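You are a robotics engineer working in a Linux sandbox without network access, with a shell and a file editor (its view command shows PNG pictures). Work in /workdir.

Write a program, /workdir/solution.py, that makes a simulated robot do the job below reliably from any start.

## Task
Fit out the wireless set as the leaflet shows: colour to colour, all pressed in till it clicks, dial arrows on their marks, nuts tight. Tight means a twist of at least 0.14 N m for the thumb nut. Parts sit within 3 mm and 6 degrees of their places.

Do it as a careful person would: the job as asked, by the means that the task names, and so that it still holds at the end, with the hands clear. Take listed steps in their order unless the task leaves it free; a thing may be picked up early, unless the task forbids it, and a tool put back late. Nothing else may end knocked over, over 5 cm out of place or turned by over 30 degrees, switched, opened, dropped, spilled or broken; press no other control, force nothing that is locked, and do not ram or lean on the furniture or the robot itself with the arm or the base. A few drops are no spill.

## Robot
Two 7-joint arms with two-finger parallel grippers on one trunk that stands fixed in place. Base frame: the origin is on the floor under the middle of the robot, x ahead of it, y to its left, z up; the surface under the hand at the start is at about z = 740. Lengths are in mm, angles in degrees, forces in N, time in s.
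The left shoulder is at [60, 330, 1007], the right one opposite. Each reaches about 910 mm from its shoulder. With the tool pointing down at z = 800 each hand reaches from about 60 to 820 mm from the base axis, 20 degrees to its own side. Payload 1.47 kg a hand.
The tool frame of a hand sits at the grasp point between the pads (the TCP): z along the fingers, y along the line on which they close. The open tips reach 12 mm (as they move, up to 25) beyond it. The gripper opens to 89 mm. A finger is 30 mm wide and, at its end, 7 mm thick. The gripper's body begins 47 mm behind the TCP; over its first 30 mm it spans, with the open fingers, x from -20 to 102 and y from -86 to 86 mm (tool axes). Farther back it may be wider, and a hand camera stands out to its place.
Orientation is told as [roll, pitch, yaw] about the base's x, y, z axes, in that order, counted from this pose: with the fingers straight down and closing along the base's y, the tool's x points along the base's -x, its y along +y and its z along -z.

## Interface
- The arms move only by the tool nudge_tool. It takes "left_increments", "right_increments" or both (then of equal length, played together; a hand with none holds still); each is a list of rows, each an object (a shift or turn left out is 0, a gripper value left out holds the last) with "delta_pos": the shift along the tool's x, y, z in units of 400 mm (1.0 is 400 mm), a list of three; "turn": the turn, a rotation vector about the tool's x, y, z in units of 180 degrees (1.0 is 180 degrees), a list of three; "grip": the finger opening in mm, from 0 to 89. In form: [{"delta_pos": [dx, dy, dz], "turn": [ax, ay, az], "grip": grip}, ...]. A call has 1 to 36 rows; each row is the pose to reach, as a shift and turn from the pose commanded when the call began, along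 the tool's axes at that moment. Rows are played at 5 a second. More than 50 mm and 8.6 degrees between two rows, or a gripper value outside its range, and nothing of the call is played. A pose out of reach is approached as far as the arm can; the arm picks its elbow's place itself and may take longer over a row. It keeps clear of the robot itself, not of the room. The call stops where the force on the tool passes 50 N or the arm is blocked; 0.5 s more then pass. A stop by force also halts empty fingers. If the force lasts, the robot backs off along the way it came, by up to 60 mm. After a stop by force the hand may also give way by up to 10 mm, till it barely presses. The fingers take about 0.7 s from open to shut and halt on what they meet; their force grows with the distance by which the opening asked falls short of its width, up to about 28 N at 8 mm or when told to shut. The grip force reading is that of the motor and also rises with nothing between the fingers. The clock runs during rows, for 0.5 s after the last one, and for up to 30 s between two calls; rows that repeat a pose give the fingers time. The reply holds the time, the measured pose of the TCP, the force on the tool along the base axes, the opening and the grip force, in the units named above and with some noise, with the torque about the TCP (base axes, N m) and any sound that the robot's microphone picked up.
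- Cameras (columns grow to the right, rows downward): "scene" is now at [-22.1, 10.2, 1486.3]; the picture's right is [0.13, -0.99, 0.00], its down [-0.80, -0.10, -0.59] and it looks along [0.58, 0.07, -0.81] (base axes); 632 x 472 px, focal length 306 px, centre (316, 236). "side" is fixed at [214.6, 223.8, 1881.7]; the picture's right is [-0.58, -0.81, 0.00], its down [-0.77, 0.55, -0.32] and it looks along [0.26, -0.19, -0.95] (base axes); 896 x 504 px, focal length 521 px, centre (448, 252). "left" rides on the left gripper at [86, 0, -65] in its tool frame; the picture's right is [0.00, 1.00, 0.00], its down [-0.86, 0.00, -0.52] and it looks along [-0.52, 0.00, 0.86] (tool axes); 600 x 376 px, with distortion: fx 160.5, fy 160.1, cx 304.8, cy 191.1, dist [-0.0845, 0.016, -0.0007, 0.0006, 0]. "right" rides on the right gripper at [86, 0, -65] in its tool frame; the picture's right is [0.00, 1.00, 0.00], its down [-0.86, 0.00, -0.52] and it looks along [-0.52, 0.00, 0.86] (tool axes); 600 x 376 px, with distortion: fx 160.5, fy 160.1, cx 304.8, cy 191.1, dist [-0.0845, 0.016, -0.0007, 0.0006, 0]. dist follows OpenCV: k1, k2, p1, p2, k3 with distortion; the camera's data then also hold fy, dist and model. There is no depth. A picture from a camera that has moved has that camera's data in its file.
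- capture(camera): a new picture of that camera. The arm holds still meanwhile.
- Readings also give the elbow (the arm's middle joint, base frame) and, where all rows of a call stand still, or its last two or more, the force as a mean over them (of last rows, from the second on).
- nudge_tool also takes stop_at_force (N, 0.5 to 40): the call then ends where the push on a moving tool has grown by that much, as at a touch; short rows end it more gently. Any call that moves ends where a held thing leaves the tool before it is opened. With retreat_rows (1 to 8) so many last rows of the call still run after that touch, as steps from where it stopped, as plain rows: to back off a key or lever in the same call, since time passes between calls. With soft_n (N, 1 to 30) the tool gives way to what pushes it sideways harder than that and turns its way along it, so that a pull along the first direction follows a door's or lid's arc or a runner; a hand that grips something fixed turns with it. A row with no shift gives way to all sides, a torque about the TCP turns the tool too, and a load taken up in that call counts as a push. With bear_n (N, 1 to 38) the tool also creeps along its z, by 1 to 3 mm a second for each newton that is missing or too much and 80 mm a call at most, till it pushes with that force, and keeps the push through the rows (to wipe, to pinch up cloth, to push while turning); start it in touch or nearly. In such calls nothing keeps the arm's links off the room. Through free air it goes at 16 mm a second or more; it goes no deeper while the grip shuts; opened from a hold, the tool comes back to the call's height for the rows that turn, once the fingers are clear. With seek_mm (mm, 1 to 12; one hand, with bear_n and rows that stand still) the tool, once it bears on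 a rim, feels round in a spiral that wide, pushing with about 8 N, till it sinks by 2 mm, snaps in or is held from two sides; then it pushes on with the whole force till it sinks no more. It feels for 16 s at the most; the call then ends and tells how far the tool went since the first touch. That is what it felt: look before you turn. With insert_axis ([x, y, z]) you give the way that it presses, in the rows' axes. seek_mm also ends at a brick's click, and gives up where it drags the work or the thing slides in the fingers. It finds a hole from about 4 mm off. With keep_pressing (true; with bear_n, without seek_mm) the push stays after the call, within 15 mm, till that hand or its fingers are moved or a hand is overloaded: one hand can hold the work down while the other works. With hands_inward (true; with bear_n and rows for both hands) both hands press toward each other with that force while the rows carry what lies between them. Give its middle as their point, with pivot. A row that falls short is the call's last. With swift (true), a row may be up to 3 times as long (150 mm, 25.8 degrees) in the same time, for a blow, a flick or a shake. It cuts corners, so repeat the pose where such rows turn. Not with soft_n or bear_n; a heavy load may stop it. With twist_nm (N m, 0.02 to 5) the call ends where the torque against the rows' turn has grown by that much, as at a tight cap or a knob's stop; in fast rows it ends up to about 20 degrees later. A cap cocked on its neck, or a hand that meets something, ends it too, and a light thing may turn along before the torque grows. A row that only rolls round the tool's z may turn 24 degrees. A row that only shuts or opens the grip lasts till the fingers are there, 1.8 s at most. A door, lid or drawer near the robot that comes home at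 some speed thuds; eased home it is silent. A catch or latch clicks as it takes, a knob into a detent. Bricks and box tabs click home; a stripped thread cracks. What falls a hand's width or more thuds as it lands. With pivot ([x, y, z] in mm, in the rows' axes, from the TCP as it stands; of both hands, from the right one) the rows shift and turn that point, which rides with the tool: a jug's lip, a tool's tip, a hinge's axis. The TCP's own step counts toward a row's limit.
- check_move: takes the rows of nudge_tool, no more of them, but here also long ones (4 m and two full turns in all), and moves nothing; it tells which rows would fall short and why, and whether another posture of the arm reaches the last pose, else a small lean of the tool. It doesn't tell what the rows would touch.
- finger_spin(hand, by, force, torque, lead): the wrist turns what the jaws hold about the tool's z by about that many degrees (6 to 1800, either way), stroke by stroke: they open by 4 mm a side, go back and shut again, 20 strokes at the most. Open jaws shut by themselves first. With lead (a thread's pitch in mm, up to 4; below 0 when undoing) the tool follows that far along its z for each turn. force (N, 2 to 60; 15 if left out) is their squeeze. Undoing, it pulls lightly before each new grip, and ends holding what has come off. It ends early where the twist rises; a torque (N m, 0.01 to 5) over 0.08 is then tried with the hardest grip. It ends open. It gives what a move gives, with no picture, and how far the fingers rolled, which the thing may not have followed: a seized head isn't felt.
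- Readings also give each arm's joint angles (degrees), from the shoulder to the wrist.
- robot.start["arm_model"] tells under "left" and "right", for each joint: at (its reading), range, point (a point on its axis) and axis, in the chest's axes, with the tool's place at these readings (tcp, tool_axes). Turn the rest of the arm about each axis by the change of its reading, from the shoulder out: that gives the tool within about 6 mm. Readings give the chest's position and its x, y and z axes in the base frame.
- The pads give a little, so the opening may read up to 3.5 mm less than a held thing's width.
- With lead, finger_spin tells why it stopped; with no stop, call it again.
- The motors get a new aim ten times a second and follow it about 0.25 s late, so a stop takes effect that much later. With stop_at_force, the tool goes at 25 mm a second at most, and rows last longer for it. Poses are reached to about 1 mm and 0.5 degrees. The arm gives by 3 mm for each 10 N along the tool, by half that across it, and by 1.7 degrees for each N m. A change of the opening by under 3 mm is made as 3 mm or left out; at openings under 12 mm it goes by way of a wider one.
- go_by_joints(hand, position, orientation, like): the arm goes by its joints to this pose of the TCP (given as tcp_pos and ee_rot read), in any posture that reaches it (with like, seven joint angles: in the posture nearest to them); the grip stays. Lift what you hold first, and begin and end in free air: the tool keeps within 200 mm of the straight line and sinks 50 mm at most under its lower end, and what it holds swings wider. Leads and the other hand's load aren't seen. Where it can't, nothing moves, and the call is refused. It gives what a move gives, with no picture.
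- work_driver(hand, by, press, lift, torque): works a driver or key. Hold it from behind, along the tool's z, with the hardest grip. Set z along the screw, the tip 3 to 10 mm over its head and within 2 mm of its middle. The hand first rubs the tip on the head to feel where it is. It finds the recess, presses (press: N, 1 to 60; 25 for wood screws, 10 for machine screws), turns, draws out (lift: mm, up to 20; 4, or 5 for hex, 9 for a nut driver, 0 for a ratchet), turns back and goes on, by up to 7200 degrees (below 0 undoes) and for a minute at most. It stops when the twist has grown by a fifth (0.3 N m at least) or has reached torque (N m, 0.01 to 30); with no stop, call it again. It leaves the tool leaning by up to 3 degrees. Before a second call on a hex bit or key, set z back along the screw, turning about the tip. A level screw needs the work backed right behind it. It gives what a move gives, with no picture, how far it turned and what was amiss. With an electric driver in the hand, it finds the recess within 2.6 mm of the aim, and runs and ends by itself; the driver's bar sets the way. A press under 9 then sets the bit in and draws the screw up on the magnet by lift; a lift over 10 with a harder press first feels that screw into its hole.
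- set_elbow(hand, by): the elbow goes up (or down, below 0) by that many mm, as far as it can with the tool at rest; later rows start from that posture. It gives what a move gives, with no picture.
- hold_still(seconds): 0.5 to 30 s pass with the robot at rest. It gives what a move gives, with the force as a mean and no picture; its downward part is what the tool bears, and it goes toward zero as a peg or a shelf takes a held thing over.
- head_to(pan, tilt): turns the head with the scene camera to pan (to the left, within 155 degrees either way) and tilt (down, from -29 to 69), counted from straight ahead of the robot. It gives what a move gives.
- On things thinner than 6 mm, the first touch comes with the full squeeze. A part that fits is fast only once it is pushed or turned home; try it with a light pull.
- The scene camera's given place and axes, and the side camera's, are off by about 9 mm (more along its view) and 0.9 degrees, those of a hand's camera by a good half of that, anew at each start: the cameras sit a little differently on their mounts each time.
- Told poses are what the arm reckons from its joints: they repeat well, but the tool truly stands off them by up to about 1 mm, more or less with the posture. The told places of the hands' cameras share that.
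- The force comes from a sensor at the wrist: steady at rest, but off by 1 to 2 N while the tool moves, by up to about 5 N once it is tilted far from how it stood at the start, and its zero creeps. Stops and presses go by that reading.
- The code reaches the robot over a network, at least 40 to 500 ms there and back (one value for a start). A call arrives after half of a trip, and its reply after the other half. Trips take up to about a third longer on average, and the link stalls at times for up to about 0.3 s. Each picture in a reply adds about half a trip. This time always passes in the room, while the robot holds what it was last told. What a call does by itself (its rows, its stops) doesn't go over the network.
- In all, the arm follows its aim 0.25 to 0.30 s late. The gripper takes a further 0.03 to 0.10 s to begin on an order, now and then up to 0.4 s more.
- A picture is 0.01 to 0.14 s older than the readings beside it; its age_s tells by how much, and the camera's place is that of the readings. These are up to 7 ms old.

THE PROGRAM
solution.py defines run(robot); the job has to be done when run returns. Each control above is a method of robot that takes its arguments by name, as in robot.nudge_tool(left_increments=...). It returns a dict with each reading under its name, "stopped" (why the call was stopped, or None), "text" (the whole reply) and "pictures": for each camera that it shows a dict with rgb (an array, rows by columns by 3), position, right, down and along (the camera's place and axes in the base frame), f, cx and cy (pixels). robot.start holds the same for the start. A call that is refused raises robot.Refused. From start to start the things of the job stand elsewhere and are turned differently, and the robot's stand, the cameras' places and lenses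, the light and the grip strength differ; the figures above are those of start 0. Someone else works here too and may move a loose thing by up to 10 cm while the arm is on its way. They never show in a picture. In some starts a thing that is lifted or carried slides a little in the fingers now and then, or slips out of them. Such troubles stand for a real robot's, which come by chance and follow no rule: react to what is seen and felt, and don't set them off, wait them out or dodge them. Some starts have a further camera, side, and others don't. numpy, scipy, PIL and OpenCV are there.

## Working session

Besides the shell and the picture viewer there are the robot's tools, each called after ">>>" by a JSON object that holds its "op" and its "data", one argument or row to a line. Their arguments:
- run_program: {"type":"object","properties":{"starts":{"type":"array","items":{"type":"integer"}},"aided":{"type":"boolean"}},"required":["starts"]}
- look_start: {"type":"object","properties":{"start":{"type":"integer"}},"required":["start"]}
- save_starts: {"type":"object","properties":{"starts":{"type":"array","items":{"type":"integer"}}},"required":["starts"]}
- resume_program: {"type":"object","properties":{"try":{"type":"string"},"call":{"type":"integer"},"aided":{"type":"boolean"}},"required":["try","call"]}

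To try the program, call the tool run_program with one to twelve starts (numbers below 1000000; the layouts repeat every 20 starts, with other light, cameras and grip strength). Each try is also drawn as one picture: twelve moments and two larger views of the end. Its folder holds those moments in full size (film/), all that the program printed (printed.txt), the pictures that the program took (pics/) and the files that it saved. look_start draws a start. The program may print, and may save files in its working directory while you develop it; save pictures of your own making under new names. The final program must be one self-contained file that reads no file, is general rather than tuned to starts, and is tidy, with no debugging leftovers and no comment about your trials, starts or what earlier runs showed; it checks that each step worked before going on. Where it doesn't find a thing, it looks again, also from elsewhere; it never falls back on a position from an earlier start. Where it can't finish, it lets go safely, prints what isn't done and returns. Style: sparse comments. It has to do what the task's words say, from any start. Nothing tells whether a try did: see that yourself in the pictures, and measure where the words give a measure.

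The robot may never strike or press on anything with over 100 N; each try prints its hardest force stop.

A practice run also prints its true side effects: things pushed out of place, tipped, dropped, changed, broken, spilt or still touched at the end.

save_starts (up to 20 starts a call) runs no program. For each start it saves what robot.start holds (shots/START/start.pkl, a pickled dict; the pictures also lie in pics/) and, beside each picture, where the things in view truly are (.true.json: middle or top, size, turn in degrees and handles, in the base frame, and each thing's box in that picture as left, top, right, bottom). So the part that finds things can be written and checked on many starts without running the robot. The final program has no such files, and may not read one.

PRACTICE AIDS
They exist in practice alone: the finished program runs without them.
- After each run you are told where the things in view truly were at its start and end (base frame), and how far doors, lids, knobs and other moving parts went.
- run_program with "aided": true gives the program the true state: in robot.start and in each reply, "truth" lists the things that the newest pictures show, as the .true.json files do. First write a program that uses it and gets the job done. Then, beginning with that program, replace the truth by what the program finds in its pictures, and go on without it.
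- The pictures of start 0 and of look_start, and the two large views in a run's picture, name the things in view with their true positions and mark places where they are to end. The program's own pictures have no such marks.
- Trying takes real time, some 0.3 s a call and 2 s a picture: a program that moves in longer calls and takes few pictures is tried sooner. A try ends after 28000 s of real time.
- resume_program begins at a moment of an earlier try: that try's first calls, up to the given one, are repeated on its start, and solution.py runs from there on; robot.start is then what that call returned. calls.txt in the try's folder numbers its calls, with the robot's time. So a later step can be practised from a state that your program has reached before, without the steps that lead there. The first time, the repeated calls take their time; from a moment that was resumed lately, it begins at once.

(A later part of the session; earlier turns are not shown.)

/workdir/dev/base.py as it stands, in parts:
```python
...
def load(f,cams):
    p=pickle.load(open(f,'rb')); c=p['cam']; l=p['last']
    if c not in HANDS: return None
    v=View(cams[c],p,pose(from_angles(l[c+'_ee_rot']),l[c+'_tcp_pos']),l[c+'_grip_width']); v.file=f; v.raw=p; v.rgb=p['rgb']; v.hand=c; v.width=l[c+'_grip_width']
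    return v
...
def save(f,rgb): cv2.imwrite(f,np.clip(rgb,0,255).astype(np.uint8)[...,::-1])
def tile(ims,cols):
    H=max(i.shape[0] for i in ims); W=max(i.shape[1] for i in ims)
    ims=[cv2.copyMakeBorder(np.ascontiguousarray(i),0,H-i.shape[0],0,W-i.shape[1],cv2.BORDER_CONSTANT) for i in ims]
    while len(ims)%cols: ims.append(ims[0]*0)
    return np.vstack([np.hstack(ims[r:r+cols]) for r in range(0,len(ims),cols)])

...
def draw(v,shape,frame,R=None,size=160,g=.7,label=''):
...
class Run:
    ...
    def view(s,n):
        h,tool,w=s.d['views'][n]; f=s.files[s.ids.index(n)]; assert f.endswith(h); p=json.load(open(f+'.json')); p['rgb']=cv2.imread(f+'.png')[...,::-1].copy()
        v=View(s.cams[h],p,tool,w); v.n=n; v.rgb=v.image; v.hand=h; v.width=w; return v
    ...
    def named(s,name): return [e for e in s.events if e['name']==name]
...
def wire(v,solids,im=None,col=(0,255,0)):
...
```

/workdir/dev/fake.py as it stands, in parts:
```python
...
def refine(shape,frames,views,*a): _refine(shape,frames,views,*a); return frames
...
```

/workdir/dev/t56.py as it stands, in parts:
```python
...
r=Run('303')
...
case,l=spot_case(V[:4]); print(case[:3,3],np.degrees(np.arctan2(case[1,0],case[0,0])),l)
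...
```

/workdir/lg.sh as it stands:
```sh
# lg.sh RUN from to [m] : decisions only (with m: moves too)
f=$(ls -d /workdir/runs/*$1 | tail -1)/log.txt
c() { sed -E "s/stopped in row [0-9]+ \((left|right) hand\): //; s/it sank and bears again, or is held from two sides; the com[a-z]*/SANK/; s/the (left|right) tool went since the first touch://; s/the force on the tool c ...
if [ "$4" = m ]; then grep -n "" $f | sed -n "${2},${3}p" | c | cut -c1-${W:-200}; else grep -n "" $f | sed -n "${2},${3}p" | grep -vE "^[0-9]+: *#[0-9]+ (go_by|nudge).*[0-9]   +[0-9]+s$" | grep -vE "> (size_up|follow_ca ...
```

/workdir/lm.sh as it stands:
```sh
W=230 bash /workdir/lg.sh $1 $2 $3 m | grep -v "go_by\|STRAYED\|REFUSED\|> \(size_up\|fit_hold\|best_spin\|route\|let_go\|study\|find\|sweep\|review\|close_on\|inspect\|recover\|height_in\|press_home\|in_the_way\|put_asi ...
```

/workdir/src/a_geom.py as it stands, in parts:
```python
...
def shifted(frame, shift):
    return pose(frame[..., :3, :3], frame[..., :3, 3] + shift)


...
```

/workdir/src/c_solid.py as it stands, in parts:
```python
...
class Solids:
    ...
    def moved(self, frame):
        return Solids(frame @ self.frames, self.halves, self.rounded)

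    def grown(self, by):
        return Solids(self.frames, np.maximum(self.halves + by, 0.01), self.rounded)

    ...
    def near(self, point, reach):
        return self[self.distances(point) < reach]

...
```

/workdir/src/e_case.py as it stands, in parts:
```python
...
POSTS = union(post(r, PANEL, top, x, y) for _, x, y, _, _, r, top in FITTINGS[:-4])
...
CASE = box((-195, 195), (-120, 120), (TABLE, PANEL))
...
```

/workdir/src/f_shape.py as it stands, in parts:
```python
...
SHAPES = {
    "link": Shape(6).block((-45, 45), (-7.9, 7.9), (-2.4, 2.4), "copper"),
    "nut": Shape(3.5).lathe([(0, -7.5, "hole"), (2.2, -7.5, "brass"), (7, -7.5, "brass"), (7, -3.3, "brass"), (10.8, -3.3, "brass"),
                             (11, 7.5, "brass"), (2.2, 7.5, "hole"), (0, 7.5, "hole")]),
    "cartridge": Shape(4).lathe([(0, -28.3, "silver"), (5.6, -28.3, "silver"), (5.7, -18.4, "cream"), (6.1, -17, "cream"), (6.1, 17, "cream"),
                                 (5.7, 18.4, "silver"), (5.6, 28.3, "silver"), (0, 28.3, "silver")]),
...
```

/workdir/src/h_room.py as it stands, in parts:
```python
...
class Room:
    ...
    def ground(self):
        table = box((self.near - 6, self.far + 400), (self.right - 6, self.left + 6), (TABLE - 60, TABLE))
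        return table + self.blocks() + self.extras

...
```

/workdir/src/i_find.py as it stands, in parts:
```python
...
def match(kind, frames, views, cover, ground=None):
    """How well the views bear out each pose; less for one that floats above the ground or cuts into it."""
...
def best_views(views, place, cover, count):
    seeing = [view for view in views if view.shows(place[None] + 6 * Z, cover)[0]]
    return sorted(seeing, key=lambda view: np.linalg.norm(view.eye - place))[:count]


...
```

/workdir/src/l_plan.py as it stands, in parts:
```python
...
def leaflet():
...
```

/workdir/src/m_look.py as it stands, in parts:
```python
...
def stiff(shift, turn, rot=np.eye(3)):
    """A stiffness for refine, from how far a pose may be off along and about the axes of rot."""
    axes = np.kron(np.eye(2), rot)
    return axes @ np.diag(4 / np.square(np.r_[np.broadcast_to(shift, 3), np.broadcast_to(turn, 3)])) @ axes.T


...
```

```bash
cd /workdir && cat dev/base.py | sed -n 1,200p | grep -n "def \|class " ; cat > dev/t82.py <<'EOF'
# crops of all views taken during an event: python dev/t82.py RUN:name:n ...
exec(open('/workdir/dev/base.py').read())
ims=[]
for spec in sys.argv[1:]:
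    run,name,n=spec.split(':'); r=Run(run); e=[e for e in r.named(name) if e['n1']>=int(n)][0]
    a=e.get('after',e['args'])[0]; a=a[5] if a[0]=='arm' else a
    if a[2] is None: a=e['args'][0]
    ns=[k for k in r.D['views'] if e['n0']<k<=e['n1']] if hasattr(r,'D') else [k for k in r.views if e['n0']<k<=e['n1']]
    row=[draw(r.view(k),SHAPES[a[1]],a[2],size=200,label=f'{run} v{k} {a[1]} {a[3]:.2f}') for k in ns[:6]]
    ims+=row
ims+=[ims[0]*0]*(-len(ims)%4)
save('/tmp/a.png',tile(ims,4))
EOF
sed -n '/class Run/,/^def /p' dev/base.py; for s in 604 613 615; do grep -n "height_in <link\|< height_in.*link" -A1 runs/015_start$s/log.txt | grep -o "#[0-9]*" | head -1; done
```

```text
5:def new_mounts(): return {c:Camera() for c in ('left','right')}
6:def load(f,cams):
11:def ortho(v,F,x0,x1,y0,y1,z,s):
15:def save(f,rgb): cv2.imwrite(f,np.clip(rgb,0,255).astype(np.uint8)[...,::-1])
16:def tile(ims,cols):
22:def dataset(n,kinds=('low',)):
29:def draw(v,shape,frame,R=None,size=160,g=.7,label=''):
38:def kind_of(name):
41:def nearest_views(V,c,cover,n=6):
45:class Run:
46:    def __init__(s,name):
51:    def view(s,n):
54:    def views(s,a,b): return [s.view(n) for n in s.ids if a<n<=b]
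55:    def named(s,name): return [e for e in s.events if e['name']==name]
56:    def parts(s,e): return [Part(KINDS[k],f,sc,True if st else None) for _,k,f,sc,st in e['parts']]
57:def zoom(v,c,R,size=330,g=.7,label=''):
63:def arms_of(r):
64:    class R: start=r.start
66:def put(arm,q,w):
68:def wire(v,solids,im=None,col=(0,255,0)):
class Run:
    def __init__(s,name):
        s.dir=sorted(glob.glob(f'/workdir/runs/*{name}'))[-1]; d=s.d=pickle.load(open(s.dir+'/events.pkl','rb')); s.events=d['events']
        s.cams={h:Camera(*d['cams'][h]) for h in HANDS}; r=d['room']; s.room=Room(r['case'],r['trays']); s.start=d['start']
        s.room.__dict__.update({k:(Solids(*v) if k in('extras','back','holders','stands') else v) for k,v in r.items()}); s.room.stands=s.room.stands if 'stands' in r else s.room.back
        s.ids=sorted(d['views']); s.files=sorted((f[:-4] for f in glob.glob(s.dir+'/pics/*.png') if '/000_' not in f),key=lambda f:int(f.split('/')[-1].split('_')[0]))
    def view(s,n):
        h,tool,w=s.d['views'][n]; f=s.files[s.ids.index(n)]; assert f.endswith(h); p=json.load(open(f+'.json')); p['rgb']=cv2.imread(f+'.png')[...,::-1].copy()
        v=View(s.cams[h],p,tool,w); v.n=n; v.rgb=v.image; v.hand=h; v.width=w; return v
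    def views(s,a,b): return [s.view(n) for n in s.ids if a<n<=b]
    def named(s,name): return [e for e in s.events if e['name']==name]
    def parts(s,e): return [Part(KINDS[k],f,sc,True if st else None) for _,k,f,sc,st in e['parts']]
def zoom(v,c,R,size=330,g=.7,label=''):
#164
#161
#162
```

```bash
cd /workdir && sed -i "s/ns=\[k for k in r.D.*/ns=[k for k in r.ids if e['n0']<k<=e['n1']]/" dev/t82.py && python dev/t82.py 015_start612:height_in:192 015_start604:height_in:100 015_start613:height_in:100 015_start615:height_in:100
```

```text
(no output)
```

View /tmp/a.png

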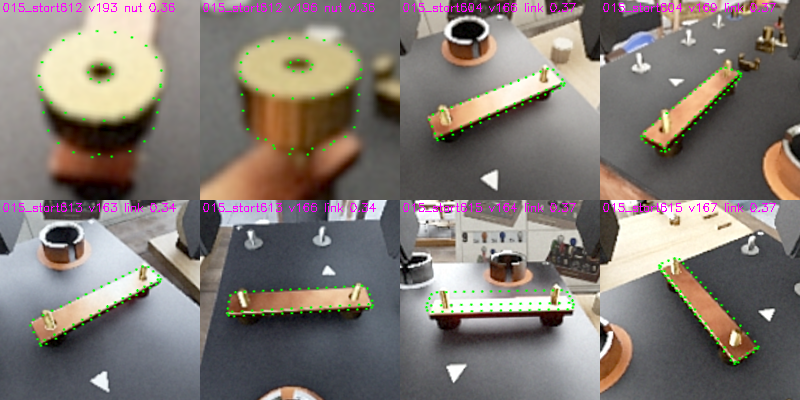

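```bash
cd /workdir && cat > dev/t83.py <<'EOF'
exec(open('/workdir/dev/base.py').read())
import collections
S=collections.defaultdict(list)
for d in sorted(glob.glob('/workdir/runs/015_*')):
    r=Run(d.split('/')[-1]); e=r.named('survey')[0]
    V=r.views(10,40)[:10]; 
    for seat in leaflet()[::1]:
        kind=seat.kind; home=r.room.case@seat.frame
        cover=r.room.ground().grown(-.7).near(home[:3,3],200)
        vs=best_views(V,home[:3,3],cover,4)
        for views in (vs[:2],vs):
            if not views: continue
            frames=refine(kind.shape,shifted(home,np.outer(np.arange(0,seat.snug+3,2),Z)),views,(3,2,1.5),cover,stiff((.5,.5,2),1.5))
            S[kind.name].append(match(kind,frames,views,cover).max()/kind.sure)
for k,v in S.items(): print(k,len(v),np.round(np.percentile(v,[50,90,100])*100))
EOF
python dev/t83.py
```

```text
link 24 [0. 0. 2.]
nut 48 [43. 48. 55.]
cartridge 24 [19. 24. 29.]
knob 48 [42. 51. 58.]
dial 48 [59. 65. 70.]
red plug 24 [23. 27. 28.]
yellow plug 24 [27. 32. 36.]
blue plug 24 [22. 32. 37.]
green coil 24 [19. 24. 26.]
red coil 24 [ 9. 15. 17.]
cream coil 24 [24. 36. 62.]
silver valve 48 [23. 34. 40.]
blue valve 24 [10. 17. 20.]
orange valve 24 [ 8. 10. 11.]
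```

```bash
cd /workdir && C=200 bash lm.sh 015_start609 915 1000 "s/xx//"
```

```text
915:   < fit_hold [[521.2 28.2 976.1] z[-33 21 92] x116 0.68 0.61]
919:   #659 l t=1492 [542.4 57.1 1016.8] [-22 22 19] F [-0.5 -1 0 ] g 39.1
920:   #660 l t=1494 [534.3 45.3 998.9] [-22 22 18] g 39.1 {saf: 7}  
921:   #661 l t=1495 [534.3 45.6 998.7] [-22 22 19] g 18.7
924:   #662 r t=1496 [531.4 14.3 984.9] [-76 40 -155] F [-0.1 1.1 1 ] g 70.0
925:   #663 r t=1498 [535.6 6.7 988.8] [-75 40 -155] F [-0.4 1 1 ] g 70.0
926:   #664 r t=1499 [555.4 -25.3 1004.6] [-75 40 -155] F [-0.1 1.2 0.8] g 70.0
929: < hand_over  right
930: > insert left <cream coil [521.2 28.5 976.2] z[-3 38 93] x117 s=0.63 | T-off [-2.2 -6.5 -14.2] yaw=-63.0 tilt=24> seat cream coil arr(2, 4, 4)
932:  #667 l t=1504 [599.5 71.5 923.2] [-0 15 -1] g 18.7
935:   < fit_hold [[581.7 71.9 896.2] z[-64 2 76] x89 0.84 0.74]
937:  #669 l t=1506 [599.6 70.3 923.7] [-0 15 -1] F [-0.5 -0.7 -1.2] g 18.7
938:  > feel_in left <cream coil [583.9 70.5 896.3] z[0 0 100] x89 s=0.63 | T-off [-1.9 0.5 -15.3] yaw=-91.0 tilt=5> seat cream coil [583.1 70.9 872.5] z[0 0 100] x89 0
939:   #670 l t=1507 [599.2 70.7 915 ] [-0 15 -1] F [-0.2 -0.2 -1.3] g 18.7
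940:   #671 l t=1512 [597 72.7 902.9] [0 16 -1] F [-0.3 0.1 -1 ] g 18.7 {bear_n: 12, seek_mm: 3}  SANK [ [-2.4, 2.1, -11.5]]
941:  < feel_in True left <cream coil [581.1 73.1 875.7] z[1 0 100] x89 s=0.63 | T-off [-3.1 -0.1 -14.7] yaw=-91.0 tilt=5>
942:  > push 42
943:   #672 l t=1514 [597.4 72.4 902.9] [0 16 -1] F [-1.8 1.4 6.1] g 18.7
944:   #673 l t=1515 [596.8 72.5 902.9] [0 15 -1] F [-0.9 -0.9 14.5] g 18.7
945:   #674 l t=1517 [597.6 72.2 902.8] [0 16 -1] F [-1.4 1.2 21 ] g 18.7
946:   #675 l t=1518 [596.8 72.3 902.7] [0 15 -1] F [0.2 -2.2 27.6] g 18.7
947:   #676 l t=1520 [597.3 72.4 902.6] [-0 16 -1] F [1 -0.7 35.7] g 18.7
948:   #677 l t=1521 [597.4 73.1 897 ] [0 16 -1] F [0 -0.3 -1.1] g 18.7  the force on the tool passed its limit at 50 N (the read
949:   #678 l t=1522 [597.3 72 897.4] [-0 16 -1] F [-0.3 -0.2 -1.3] g 18.7
950:  < push 5.90
951: < insert False left <cream coil [581.4 72.3 870.2] z[1 0 100] x89 s=0.63 | T-off [-2.4 -0.3 -8.2] yaw=-91.0 tilt=7>
953:  #679 l t=1524 [597.4 72.1 898.2] [-0 16 -1] F [-0.5 0.1 -1.3] g 32.3
954:  #680 l t=1525 [598.2 72.1 907.6] [-0 15 -1] g 32.3
955:  #681 l t=1526 [602 72 948.6] [-0 16 -1] F [-0.1 -0.4 -1.4] g 32.3
958:  #682 l t=1528 [602 71.9 948.7] [-0 16 -1] F [0 -0.2 -1.2] g 88.7
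963: < height_in  <cream coil [583.4 71.3 876.6] z[0 0 100] x-92 s=0.19 | T-off [-40.4 17.7 -34.6] yaw=-140.0 tilt=75>
964: ~ the cream coil is not fast
965:! advance TROUBLE the cream coil is not fast
968:> advance <cream coil [583.4 71.3 876.6] z[0 0 100] x-92 s=0.19 | T-off [-40.4 17.7 -34.6] yaw=-140.0 tilt=75> seat cream coil
976:  < size_up False <cream coil [583.4 71.3 876.6] z[0 0 100] x-92 s=0.27 | T-off [-40.4 17.7 -34.6] yaw=-140.0 tilt=75>
978:  #698 r t=1553 [330 -439.8 1129.7] [-0 0 -120] g 88.7
984:  < size_up False <cream coil [583.4 71.3 876.6] z[0 0 100] x-92 s=0.24 | T-off [-40.4 17.7 -34.6] yaw=-140.0 tilt=75>
985:  > seek_near <cream coil [583.4 71.3 876.6] z[0 0 100] x-92 s=0.24 | T-off [-40.4 17.7 -34.6] yaw=-140.0 tilt=75> [583.4 71.3 876.6]
995:  < seek_near  <cream coil [530.5 95.8 859.5] z[0 0 100] x27 s=0.40 | T-off [12.5 -6.8 -17.5] yaw=-140.0 tilt=75>
996:  ~ the cream coil was not where it had been seen
997: ! inspect TROUBLE the cream coil was not where it had been seen
998:! advance TROUBLE the cream coil was not where it had been seen
```

```bash
cd /workdir && C=220 bash lm.sh 015_start609 999 1160 "s/xx//" | grep -v "g 88\.[0-9]*$"; python - <<'EOF'
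import pickle,numpy as np
E=pickle.load(open('/workdir/runs/015_start609/events.pkl','rb'))['events']
last=None
for e in sorted([e for e in E if 'truth' in e],key=lambda e:e['n1']):
    c=[t for t in e['truth'] if 'case' in t['name']]
    if c and (last is None or np.abs(np.subtract(c[0]['centre'],last)).max()>1.5):
        last=c[0]['centre']; print(e['name'],e['n0'],e['n1'],last,c[0].get('yaw'))
EOF
```

```text
1001:> advance <cream coil [530.5 95.8 859.5] z[0 0 100] x27 s=0.40 | T-off [12.5 -6.8 -17.5] yaw=-140.0 tilt=75> seat cream coil
1010:  < size_up True <cream coil [532.4 96.5 848.8] z[-69 67 26] x-139 s=0.44 | T-off [10.6 -7.5 -6.8] yaw=-140.0 tilt=75>
1011: < inspect [v718 v721 v724] <cream coil [532.4 96.5 848.8] z[-69 67 26] x-139 s=0.44 | T-off [10.6 -7.5 -6.8] yaw=-140.0 tilt=75>
1013: < route move 2.8 [grip left w19 [-0 9.9 37.7] z[0 -26 -97] x90] -> [583.3 71.4 872.5] z[0 0 100] x89 SEAT
1021:  #731 l t=1616 [493.8 122.8 886.3] [-30 55 106] F [0.5 0.3 2.9] g 25.8
1022:  #732 l t=1618 [505.3 118.3 869.1] [-30 55 106] F [-0.5 0.5 4.4] g 25.8 {saf: 7} 
1023:  #733 l t=1620 [506.2 117.8 869.8] [-30 55 106] F [1.3 -0.1 5.9] g 0.0
1024:  #734 l t=1621 [505.1 117.7 867.6] [-30 55 106] F [0.6 -0.1 2.9] g 25.8
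1025:  #735 l t=1622 [482 127.5 906.1] [-30 55 106] F [-0.1 -0.3 2.7] g 25.8
1026:  ~ the cream coil was not caught
1027: ! close_on TROUBLE the cream coil was not caught
1028:! advance TROUBLE the cream coil was not caught
1070: < size_up True <silver valve [483.7 421.8 775 ] z[-61 78 13] x110 s=0.58 | T-off [2.3 -1.8 -0 ] yaw=-110.0 tilt=83>
1072: < size_up True <blue valve [566 335.1 775.1] z[43 89 13] x66 s=0.63 >
1074: < size_up True <silver valve [405.4 195.1 759.1] z[-93 -35 13] x-159 s=0.44 | T-off [80.6 224.9 15.9] yaw=-110.0 tilt=83>
1076: < size_up True <orange valve [649.2 329.7 775.1] z[-3 99 13] x86 s=0.56 >
1080:> advance <cream coil [757.2 -129.3 781.4] z[-35 17 92] x0 s=0.37 | T-off [-205.2 207.3 60.6] yaw=-148.0 tilt=75> seat cream coil
1089:  < size_up True <cream coil [771.1 -119.6 768.2] z[-75 50 42] x161 s=0.40 | T-off [-219.1 197.6 73.8] yaw=-148.0 tilt=75>
1095:  < size_up True <cream coil [772.3 -117.6 767.7] z[-53 76 38] x-24 s=0.37 | T-off [-220.3 195.6 74.3] yaw=-148.0 tilt=75>
1096: < inspect [v795 v798 v801 v804 v807] <cream coil [772.3 -117.6 767.7] z[-53 76 38] x-24 s=0.37 | T-off [-220.3 195.6 74.3] yaw=-148.0 tilt=75>
1098: < route move inf [] -> None REST
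1100: < in_the_way
1101: > snatch <cream coil [772.3 -117.6 767.7] z[-53 76 38] x-24 s=0.37 | T-off [-220.3 195.6 74.3] yaw=-148.0 tilt=75>
1102: < snatch [inf None]
1103: ~ the cream coil cant be taken
1104:! advance TROUBLE the cream coil cant be taken
1107:> advance <cream coil [772.3 -117.6 767.7] z[-53 76 38] x-24 s=0.37 | T-off [-220.3 195.6 74.3] yaw=-148.0 tilt=75> seat cream coil
1114:  < size_up True <cream coil [767.7 -118.3 770.3] z[-90 18 40] x158 s=0.41 | T-off [-215.7 196.3 71.7] yaw=-148.0 tilt=75>
1115: < inspect [v809 v811 v814] <cream coil [767.7 -118.3 770.3] z[-90 18 40] x158 s=0.41 | T-off [-215.7 196.3 71.7] yaw=-148.0 tilt=75>
1117: < route move inf [] -> None REST
1119: < in_the_way
1120: > snatch <cream coil [767.7 -118.3 770.3] z[-90 18 40] x158 s=0.41 | T-off [-215.7 196.3 71.7] yaw=-148.0 tilt=75>
1121: < snatch [inf None]
1122: ~ the cream coil cant be taken
1123:! advance TROUBLE the cream coil cant be taken
1126:> advance <cream coil [767.7 -118.3 770.3] z[-90 18 40] x158 s=0.41 | T-off [-215.7 196.3 71.7] yaw=-148.0 tilt=75> seat cream coil
1134:  < size_up True <cream coil [764.1 -119.2 769.1] z[-87 -18 45] x-23 s=0.37 | T-off [-212.1 197.2 72.9] yaw=-148.0 tilt=75>
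1139:  < size_up True <cream coil [762 -124.3 771.7] z[-75 50 44] x-9 s=0.32 | T-off [-210 202.3 70.3] yaw=-148.0 tilt=75>
1140: < inspect [v816 v819 v822 v825 v827] <cream coil [762 -124.3 771.7] z[-75 50 44] x-9 s=0.32 | T-off [-210 202.3 70.3] yaw=-148.0 tilt=75>
1142: < route move inf [] -> None REST
1144: < in_the_way
1145: > snatch <cream coil [762 -124.3 771.7] z[-75 50 44] x-9 s=0.32 | T-off [-210 202.3 70.3] yaw=-148.0 tilt=75>
1146: < snatch [3.68 grip right w59 [5.6 -9.8 11.6] z[-83 45 -32] x-142]
1149:  #830 r t=1772 [742.3 -133 802.6] [17 -3 -4] g 78.9
1150:  #831 r t=1774 [751.9 -126.9 783.4] [17 -3 -4] g 78.9 {saf: 7} 
1151:  #832 r t=1775 [751.6 -126.9 783.2] [17 -3 -4] g 0.0
1152:  #833 r t=1777 [751.6 -126.9 783.2] [17 -3 -4] g 78.5
1153:  #834 r t=1779 [732.5 -138.7 822.9] [17 -3 -4] g 78.9
1154:  ~ the cream coil was not caught
1155: ! close_on TROUBLE the cream coil was not caught
1156:! advance TROUBLE the cream coil was not caught
sweep 35 99 [578.0, 36.0, 792.0] -92.0
inspect 1105 1113 [580.0, 3.0, 792.0] -93.0
push 1615 1623 [578.0, 4.0, 792.0] -92.0
```

```bash
cd /workdir && python - <<'EOF'
import pickle,numpy as np
E=pickle.load(open('/workdir/runs/015_start609/events.pkl','rb'))['events']
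for e in sorted([e for e in E if 'truth' in e and 1020<e['n1']<1120],key=lambda e:e['n1']):
    c=[t for t in e['truth'] if 'case' in t['name']]
    print(e['name'],e['n0'],e['n1'],c[0]['centre'] if c else None)
EOF
grep -n "#10[6-9][0-9] \|#11[01][0-9] " runs/015_start609/log.txt | cut -c1-170 | tail -32
```

```text
review 972 1028 [578.0, 36.0, 792.0]
sweep 972 1028 [578.0, 36.0, 792.0]
size_up 1028 1028 [578.0, 36.0, 792.0]
size_up 1028 1028 [578.0, 36.0, 792.0]
size_up 1028 1028 [578.0, 36.0, 792.0]
size_up 1028 1028 [578.0, 36.0, 792.0]
find 1028 1028 [578.0, 36.0, 792.0]
size_up 1040 1040 [578.0, 36.0, 792.0]
inspect 1028 1045 [578.0, 36.0, 792.0]
size_up 1045 1045 [578.0, 36.0, 792.0]
route 1045 1045 [578.0, 36.0, 792.0]
in_the_way 1045 1045 [578.0, 36.0, 792.0]
snatch 1045 1045 [578.0, 36.0, 792.0]
recover 1045 1045 [578.0, 36.0, 792.0]
inspect 1045 1053 [578.0, 36.0, 792.0]
size_up 1053 1053 [578.0, 36.0, 792.0]
find_key 1053 1053 [578.0, 36.0, 792.0]
route 1053 1053 [578.0, 36.0, 792.0]
close_on 1053 1059 [578.0, 36.0, 792.0]
study_hold 1064 1065 [578.0, 36.0, 792.0]
fit_hold 1065 1065 [578.0, 36.0, 792.0]
advance 1045 1071 [578.0, 36.0, 792.0]
lay_down 1061 1071 [578.0, 36.0, 792.0]
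let_go 1068 1071 [578.0, 36.0, 792.0]
inspect 1071 1080 [578.0, 36.0, 792.0]
size_up 1080 1080 [578.0, 36.0, 792.0]
size_up 1080 1080 [578.0, 36.0, 792.0]
best_spin 1080 1080 [578.0, 36.0, 792.0]
find_key 1080 1082 [578.0, 36.0, 792.0]
best_spin 1082 1082 [578.0, 36.0, 792.0]
route 1082 1082 [578.0, 36.0, 792.0]
close_on 1082 1088 [578.0, 36.0, 792.0]
study_hold 1093 1094 [578.0, 36.0, 792.0]
fit_hold 1094 1094 [578.0, 36.0, 792.0]
insert 1090 1102 [578.0, 36.0, 792.0]
key_in 1095 1102 [578.0, 36.0, 792.0]
push 1097 1102 [578.0, 36.0, 792.0]
advance 1071 1105 [578.0, 36.0, 792.0]
let_go 1102 1105 [578.0, 36.0, 792.0]
inspect 1105 1113 [580.0, 3.0, 792.0]
size_up 1113 1113 [580.0, 3.0, 792.0]
size_up 1113 1113 [580.0, 3.0, 792.0]
find_key 1113 1113 [580.0, 3.0, 792.0]
route 1113 1113 [580.0, 3.0, 792.0]
1440:  #1081 go_by l t=2176 [464.8 384.3 825. ] [  0. -24.  30.] F [1.2 1.6 0.7] g 88.7   ['stops so far: 1, the hardest at 50 N'] 2s
1447:  #1083 go_by l t=2178 [463.6 385.  934.8] [  0. -24.  30.] F [ 0.2  1.7 -0.2] g 88.7   ['stops so far: 1, the hardest at 50 N'] 3s
1448:  #1084 go_by l t=2182 [471.  392.9 878.3] [ -0.  15. 177.] F [0.7 0.4 0.5] g 88.7   ['stops so far: 1, the hardest at 50 N'] 3s
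1449:  #1086 nudge l t=2184 [477.1 393.  857. ] [  0.  15. 177.] F [1.2 1.2 0.4] g 63.6   ['stops so far: 1, the hardest at 50 N'] 2s
1450:  #1087 nudge l t=2186 [482.9 391.7 835.1] [  0.  15. 177.] F [0.5 1.  0.6] g 63.6 {'stop_at_force': 7}  ['stops so far: 1, the hardest at 50 N'] 3s
1451:  #1088 nudge l t=2187 [483.1 392.2 835.3] [ -0.  15. 177.] F [0.9 0.7 1. ] g 43.5   ['stops so far: 1, the hardest at 50 N'] 3s
1453: #1089 nudge l t=2189 [482.4 392.1 847.2] [ -0.  15. 177.] F [ 0.6  0.8 -0.1] g 43.5   ['stops so far: 1, the hardest at 50 N'] 2s
1454: #1090 nudge l t=2190 [482.8 392.9 890.5] [ -0.  15. 177.] F [ 0.4  0.3 -0.3] g 43.5   ['stops so far: 1, the hardest at 50 N'] 2s
1456:  #1091 go_by l t=2192 [ 655.5  170.  1052.6] [  0.  15. 157.] F [ 0.5  0.8 -0.2] g 43.5   ['stops so far: 1, the hardest at 50 N'] 4s
1457:  #1092 go_by l t=2194 [656.  170.5 941.7] [  0.  15. 157.] F [0.6 1.2 0. ] g 43.5   ['stops so far: 1, the hardest at 50 N'] 2s
1458:  #1093 nudge l t=2195 [656.2 170.3 926.5] [  0.  15. 157.] F [ 0.2  0.7 -0.2] g 43.5   ['stops so far: 1, the hardest at 50 N'] 3s
1463:  #1095 nudge l t=2196 [656.3 170.4 927. ] [  0.  15. 157.] F [ 0.2  0.8 -0.1] g 43.5   ['stops so far: 1, the hardest at 50 N'] 4s
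1465:   #1096 nudge l t=2198 [656.1 170.2 921.1] [  0.  15. 157.] F [0.5 0.9 0.1] g 43.5   ['stops so far: 1, the hardest at 50 N'] 5s
1466:   #1097 nudge l t=2201 [657.  170.  909.1] [  0.  15. 157.] F [0.6 1.  2.1] g 43.5 {'stop_at_force': 5} row 14 (left): the force on the tool changed by as much as w
1468:    #1098 nudge l t=2203 [657.  170.2 907.9] [ -0.  15. 157.] F [-0.6  1.7  6.7] g 43.5   ['stops so far: 1, the hardest at 50 N'] 5s
1469:    #1099 nudge l t=2204 [656.8 170.2 902.8] [  0.  15. 157.] F [-0.1  1.8  8.4] g 43.5   ['stops so far: 1, the hardest at 50 N'] 5s
1470:    #1100 nudge l t=2206 [657.1 169.9 901.6] [  0.  15. 156.] F [ 0.2  1.8 13.7] g 43.5   ['stops so far: 1, the hardest at 50 N'] 6s
1471:    #1101 nudge l t=2208 [656.2 170.  897.2] [  0.  15. 157.] F [ 1.   1.1 17.1] g 43.5   ['heard: snap', 'stops so far: 1, the hardest at 50 N'] 6s
1472:    #1102 nudge l t=2209 [655.8 169.9 897.2] [  0.  15. 157.] F [1.2 1.  2.1] g 43.5   ['stops so far: 1, the hardest at 50 N'] 4s
1477:  #1103 nudge l t=2210 [655.8 169.9 897.1] [  0.  15. 157.] F [0.6 0.7 0.8] g 57.1   ['stops so far: 1, the hardest at 50 N'] 3s
1478:  #1104 nudge l t=2212 [653.7 171.3 906.5] [  0.  15. 157.] F [0.2 0.7 0.8] g 57.1   ['stops so far: 1, the hardest at 50 N'] 1s
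1479:  #1105 nudge l t=2213 [642.8 175.1 944.6] [  0.  15. 157.] F [1.  0.8 0.4] g 57.1   ['stops so far: 1, the hardest at 50 N'] 2s
1484:  #1106 nudge l t=2215 [643.1 174.9 945.1] [  0.  15. 157.] F [0.9 0.2 1.1] g 88.7   ['stops so far: 1, the hardest at 50 N'] 1s
1485:  #1107 go_by l t=2217 [ 540.   278.  1021.4] [  0.  -6. 180.] F [-0.2  0.9 -0.2] g 88.7   ['stops so far: 1, the hardest at 50 N'] 2s
1486:  #1108 go_by l t=2218 [559.6 335.1 830.1] [  0.  -7. 180.] F [ 0.1  0.7 -1.1] g 88.7   ['stops so far: 1, the hardest at 50 N'] 1s
1487:  #1110 go_by l t=2221 [561.8 343.1 830.6] [ -0. -24. -60.] F [0.6 0.2 1.2] g 88.7   ['stops so far: 1, the hardest at 50 N'] 3s
1488:  #1112 go_by l t=2224 [558.3 329.  830.3] [ -0. -24.  30.] F [0.4 0.8 0.6] g 88.7   ['stops so far: 1, the hardest at 50 N'] 5s
1499:  #1114 go_by l t=2228 [641.9 380.6 942.7] [ 45.  -6. -84.] F [0.7 1.6 1.7] g 88.7   ['stops so far: 1, the hardest at 50 N'] 4s
1500:  #1115 go_by l t=2231 [482.1 393.6 890.8] [  0.  15. 177.] F [0.8 0.8 0.8] g 88.7   ['stops so far: 1, the hardest at 50 N'] 2s
1501:  #1116 go_by l t=2233 [581.5 365.3 833.9] [  -0.  -38. -116.] F [-0.1 -0.8 -0.3] g 88.7   ['stops so far: 1, the hardest at 50 N'] 2s
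1502:  #1118 nudge l t=2235 [580.3 362.9 811.1] [  -0.  -38. -116.] F [-0.4 -0.9 -0.4] g 62.9   ['stops so far: 1, the hardest at 50 N'] 2s
1503:  #1119 nudge l t=2237 [578.9 360.4 789.5] [  -0.  -38. -116.] F [-0.4 -1.  -0.3] g 62.9 {'stop_at_force': 7}  ['stops so far: 1, the hardest at 50 N'] 2s
```

```bash
cd /workdir && cat > dev/t84.py <<'EOF'
exec(open('/workdir/dev/base.py').read())
r=Run(sys.argv[1]); ims=[]
for n in map(int,sys.argv[2:]):
    v=r.view(n); ims.append(wire(v,CASE.moved(r.room.case)+POSTS.moved(r.room.case)))
save('/tmp/a.png',tile(ims,2))
EOF
python dev/t84.py 015_start609 1094 1109 1111 1113; sed -n 1480,1489p runs/015_start609/log.txt | cut -c1-150; sed -n '1105,1113p' runs/015_start609/calls.txt | cut -c1-250
```

```text
 < let_go  left cpu 0.0
< advance  <silver valve [658.7 169.3 867. ] z[  0   0 100] x179 s=0.60 | T-off [ 0.3 -0.3 -3. ] yaw=-91.0 tilt=0> cpu 2.5
> advance <blue valve [566.5 334.7 775.1] z[44 89 13] x66 s=0.55 > seat blue valve
 > inspect <blue valve [566.5 334.7 775.1] z[44 89 13] x66 s=0.55 >
  #1106 nudge l t=2215 [643.1 174.9 945.1] [  0.  15. 157.] F [0.9 0.2 1.1] g 88.7   ['stops so far: 1, the hardest at 50 N'] 1s
  #1107 go_by l t=2217 [ 540.   278.  1021.4] [  0.  -6. 180.] F [-0.2  0.9 -0.2] g 88.7   ['stops so far: 1, the hardest at 50 N'] 2s
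  #1108 go_by l t=2218 [559.6 335.1 830.1] [  0.  -7. 180.] F [ 0.1  0.7 -1.1] g 88.7   ['stops so far: 1, the hardest at 50 N'] 1s
  #1110 go_by l t=2221 [561.8 343.1 830.6] [ -0. -24. -60.] F [0.6 0.2 1.2] g 88.7   ['stops so far: 1, the hardest at 50 N'] 3s
  #1112 go_by l t=2224 [558.3 329.  830.3] [ -0. -24.  30.] F [0.4 0.8 0.6] g 88.7   ['stops so far: 1, the hardest at 50 N'] 5s
  > size_up <blue valve [566.5 334.7 775.1] z[44 89 13] x66 s=0.55 > [v1109 v1111 v1113]
1105 2221.3 s capture
1106 2224.3 s go_by_joints
1107 2224.5 s capture
1108 2228.3 s go_by_joints
1109 2230.6 s go_by_joints
1110 2232.7 s go_by_joints
1111 2232.9 s capture
1112 2234.8 s nudge_tool
1113 2236.8 s nudge_tool
```

View /tmp/a.png

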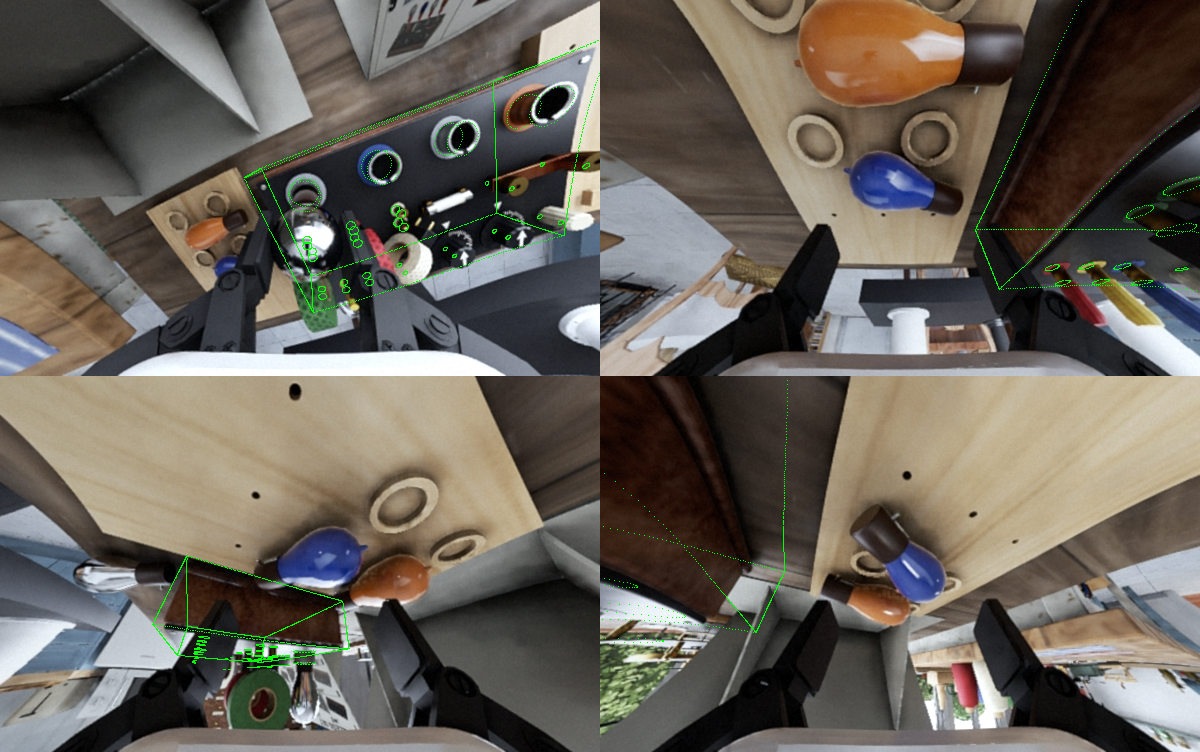

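```bash
cd /workdir && cat > dev/t85.py <<'EOF'
import pickle,numpy as np,sys,glob
for d in sorted(glob.glob(f'/workdir/runs/{sys.argv[1]}*')):
    try: E=pickle.load(open(d+'/events.pkl','rb'))['events']
    except Exception: continue
    last=None
    for e in sorted([e for e in E if 'truth' in e],key=lambda e:e['n1']):
        c=[t for t in e['truth'] if 'case' in t['name']]
        if c:
            if last is not None and np.abs(np.subtract(c[0]['centre'],last)).max()>2.5: print(d[-12:],e['name'],n,e['n1'],last,c[0]['centre'],c[0].get('yaw'))
            last=c[0]['centre']; n=e['n1']
EOF
python dev/t85.py 01
```

```text
012_start406 advance 1514 1530 [487.0, 92.0, 792.0] [473.0, 100.0, 792.0] 93.0
012_start415 fit_hold 881 889 [595.0, 180.0, 792.0] [606.0, 180.0, 792.0] -88.0
014_start500 review 2038 2096 [508.0, 53.0, 792.0] [538.0, 38.0, 792.0] 99.0
014_start500 review 2298 2351 [538.0, 38.0, 792.0] [532.0, 35.0, 792.0] 97.0
014_start515 inspect 3178 3190 [595.0, 180.0, 792.0] [610.0, 175.0, 792.0] -86.0
015_start609 inspect 1105 1113 [578.0, 36.0, 792.0] [580.0, 3.0, 792.0] -93.0
```

```bash
cd /workdir && C=220 bash lm.sh 015_start609 1535 1690 "s/xx//" | grep -v "g 88\.[0-9]*$" | cut -c1-170 | awk 'NR<75'
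```

```text
1535:  < size_up True <blue valve [500.9 392.8 804 ] z[0 0 100] x135 s=0.66 >
1536: < inspect [v1135 v1138 v1141] <blue valve [500.9 392.8 804 ] z[0 0 100] x135 s=0.66 >
1539:  < best_spin [[500.9 392.8 804 ] z[0 0 100] x-146 0.59]
1542:  < best_spin [[500.9 392.8 804 ] z[0 0 100] x-145 0.67]
1545: < route move 1.2 [grip left w44 [2.5 -1.5 31 ] z[-22 14 -97] x148] -> [656.5 79.3 867 ] z[0 0 100] x179 SEAT
1549:  #1147 l t=2280 [491.4 391.1 856.9] [-0 15 -176] g 63.6
1550:  #1148 l t=2282 [497.8 392.4 835.6] [-0 15 -176] g 63.6 {saf: 7} 
1551:  #1149 l t=2284 [497.7 392.3 835.7] [-0 15 -176] g 43.2
1553: #1150 l t=2286 [497.4 392.2 847.2] [-0 15 -176] g 43.2
1554: #1151 l t=2287 [497.6 392 890.9] [-0 15 -176] F [0.6 1.1 -0.2] g 43.2
1555: > insert left <blue valve [500.4 392.3 859.9] z[0 0 100] x-145 s=0.66 > seat blue valve arr(1, 4, 4)
1558:  #1154 l t=2294 [653.8 81.3 927.7] [-0 15 147] g 43.2
1560:   ~ the set has moved
1561:  ! study_hold TROUBLE the set has moved
1562: ! insert TROUBLE the set has moved
1563:! advance TROUBLE the set has moved
1565: #1156 l t=2296 [653.9 80.8 952.4] [-0 15 147] g 43.2
1566: > show_hold left <blue valve [656.4 79.2 921.4] z[0 0 100] x179 s=0.66 >
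1575:  < fit_hold [[477.2 30.8 959.4] z[0 0 100] x89 0.62 0.58]
1576: < show_hold  left <blue valve [478.2 32.4 959.3] z[0 0 100] x89 s=0.66 >
1577: > lay_down left <blue valve [478.2 32.4 959.3] z[0 0 100] x89 s=0.66 > arr(240, 4, 4)
1580:  #1169 l t=2323 [486.3 395.3 853.1] [0 15 74] g 43.2
1583:   < fit_hold [[486.6 396.3 822.1] z[-6 -20 98] x106 0.55 0.46]
1585:  #1171 l t=2324 [486.3 395.3 852.9] [0 15 74] g 43.2
1586:  #1172 l t=2325 [486.2 395 840.9] [0 15 74] g 43.2 {saf: 4} 
1587:  #1173 l t=2328 [486.6 395.3 835.7] [0 15 74] F [0.1 -0.1 0 ] g 43.2 {saf: 3}  FORCE asked; t
1589:   #1174 l t=2329 [486.6 395.3 835.7] [0 15 74] F [0.3 0 0 ] g 58.1
1590:   #1175 l t=2330 [487.6 397.6 845.5] [0 15 74] g 58.1
1591:   #1176 l t=2332 [489.6 407.4 884 ] [0 15 74] g 58.1
1593: < lay_down  left
1595:> advance <blue valve [485.5 392.1 804 ] z[0 0 100] x105 s=0.66 > seat blue valve
1604:  < size_up True <blue valve [484.2 391.2 804 ] z[0 0 100] x105 s=0.59 >
1605: < inspect [v1179 v1182 v1185] <blue valve [484.2 391.2 804 ] z[0 0 100] x105 s=0.59 >
1608:  < best_spin [[484.2 391.2 804 ] z[0 0 100] x105 0.47]
1611:  < best_spin [[484.2 391.2 804 ] z[0 0 100] x105 0.53]
1614: < route move 1.2 [grip left w44 [1.6 -2.4 31 ] z[-14 21 -97] x124] -> [637.4 79.8 867 ] z[0 0 100] x180 SEAT
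1618:  #1191 l t=2354 [490.7 398 857.1] [0 15 49] g 62.9
1619:  #1192 l t=2356 [486.9 394.3 834.9] [0 15 49] g 62.9 {saf: 7} 
1620:  #1193 l t=2358 [487 394.2 835.3] [0 15 49] g 43.2
1622: #1194 l t=2360 [486.5 393.8 846.7] [0 15 49] F [-0.1 -0.2 -1.4] g 43.2
1623: #1195 l t=2361 [486.2 393.6 890 ] [0 15 49] F [0.1 0.5 -1.1] g 43.2
1624: > insert left <blue valve [484.2 391.3 859 ] z[0 0 100] x105 s=0.59 > seat blue valve arr(1, 4, 4)
1627:  #1198 l t=2367 [635.8 81.9 926.9] [0 15 124] g 42.8
1630:   < fit_hold [[638.4 77.7 897.6] z[1 0 100] x-180 0.61 0.53]
1632:  #1200 l t=2368 [635.8 81.8 927.3] [0 15 124] g 42.8
1633:  > key_in left <blue valve [637.3 79.3 896.3] z[0 0 100] x-180 s=0.59 > seat blue valve [637.4 79.8 867 ] z[0 0 100] x180
1634:   #1201 l t=2370 [635.9 81.9 920.4] [0 15 124] g 42.8
1635:   #1202 l t=2375 [637.9 81.9 897.3] [0 15 124] F [3.5 -0.1 0.2] g 42.8 {saf: 5}  FORCE asked; 
1636:  < key_in False left <blue valve [639.5 79.4 866.3] z[0 0 100] x-180 s=0.59 >
1637:  #1203 l t=2377 [636.3 82.4 926.8] [0 15 124] g 42.8
1638:  #1204 l t=2378 [636.8 81.3 927.3] [-0 15 124] g 42.8
1639:  > show_hold left <blue valve [638.6 78.8 896.3] z[0 0 100] x-180 s=0.59 >
1649:   < fit_hold [[477.5 32.1 959.6] z[0 0 100] x90 0.61 0.59]
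1650:  < show_hold  left <blue valve [478.4 32.9 959.4] z[0 0 100] x90 s=0.59 >
1652:  #1216 l t=2402 [635.9 82.1 927.6] [0 15 124] g 42.8
1655:   < fit_hold [[638.4 78.1 898.5] z[1 0 100] x180 0.62 0.55]
1657:  #1218 l t=2404 [635.9 82.2 927.1] [0 15 124] g 42.8
1658:  > key_in left <blue valve [637.4 79.7 896.1] z[0 0 100] x180 s=0.59 > seat blue valve [637.4 79.8 867 ] z[0 0 100] x180
1659:   #1219 l t=2405 [635.7 82.5 921.2] [0 15 124] F [0.4 0.6 0 ] g 42.8
1660:   #1220 l t=2410 [637.5 82.3 898.2] [0 15 124] F [3.7 -0.2 -0.2] g 42.8 {saf: 5}  FORCE asked; 
1661:  < key_in False left <blue valve [639.3 79.7 867.2] z[0 1 100] x180 s=0.59 >
1662:  #1221 l t=2412 [636.4 82.3 927.6] [0 15 124] g 42.8
1663:  > show_hold left <blue valve [638.1 79.7 896.6] z[0 1 100] x180 s=0.59 >
1672:   < fit_hold [[476.7 32.9 958.9] z[-1 -1 100] x90 0.62 0.60]
1673:  < show_hold  left <blue valve [477.6 33.2 959.5] z[1 0 100] x90 s=0.59 >
1675:  #1233 l t=2434 [635.8 82.3 926.7] [-0 15 124] g 42.8
1678:   < fit_hold [[638.7 78 897.4] z[0 0 100] x180 0.60 0.48]
1680:  #1235 l t=2436 [635.8 82.1 927.3] [-0 15 124] g 42.8
1681:  > key_in left <blue valve [637.6 79.6 896.3] z[0 0 100] x180 s=0.59 > seat blue valve [637.4 79.8 867 ] z[0 0 100] x180
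1682:   #1236 l t=2437 [635.9 82.1 920.9] [-0 15 124] g 42.8
1683:   #1237 l t=2442 [637.7 82 897.1] [-0 15 124] F [3.7 -0.1 0.4] g 42.8 {saf: 5}  FORCE asked; 
1684:  < key_in False left <blue valve [639.6 79.5 866.1] z[-1 0 100] x180 s=0.59 >
1685:  #1238 l t=2444 [635.7 82.4 927 ] [-0 15 124] g 42.8
1686:  #1239 l t=2445 [638.2 81.5 927.9] [-0 15 124] g 42.8
```

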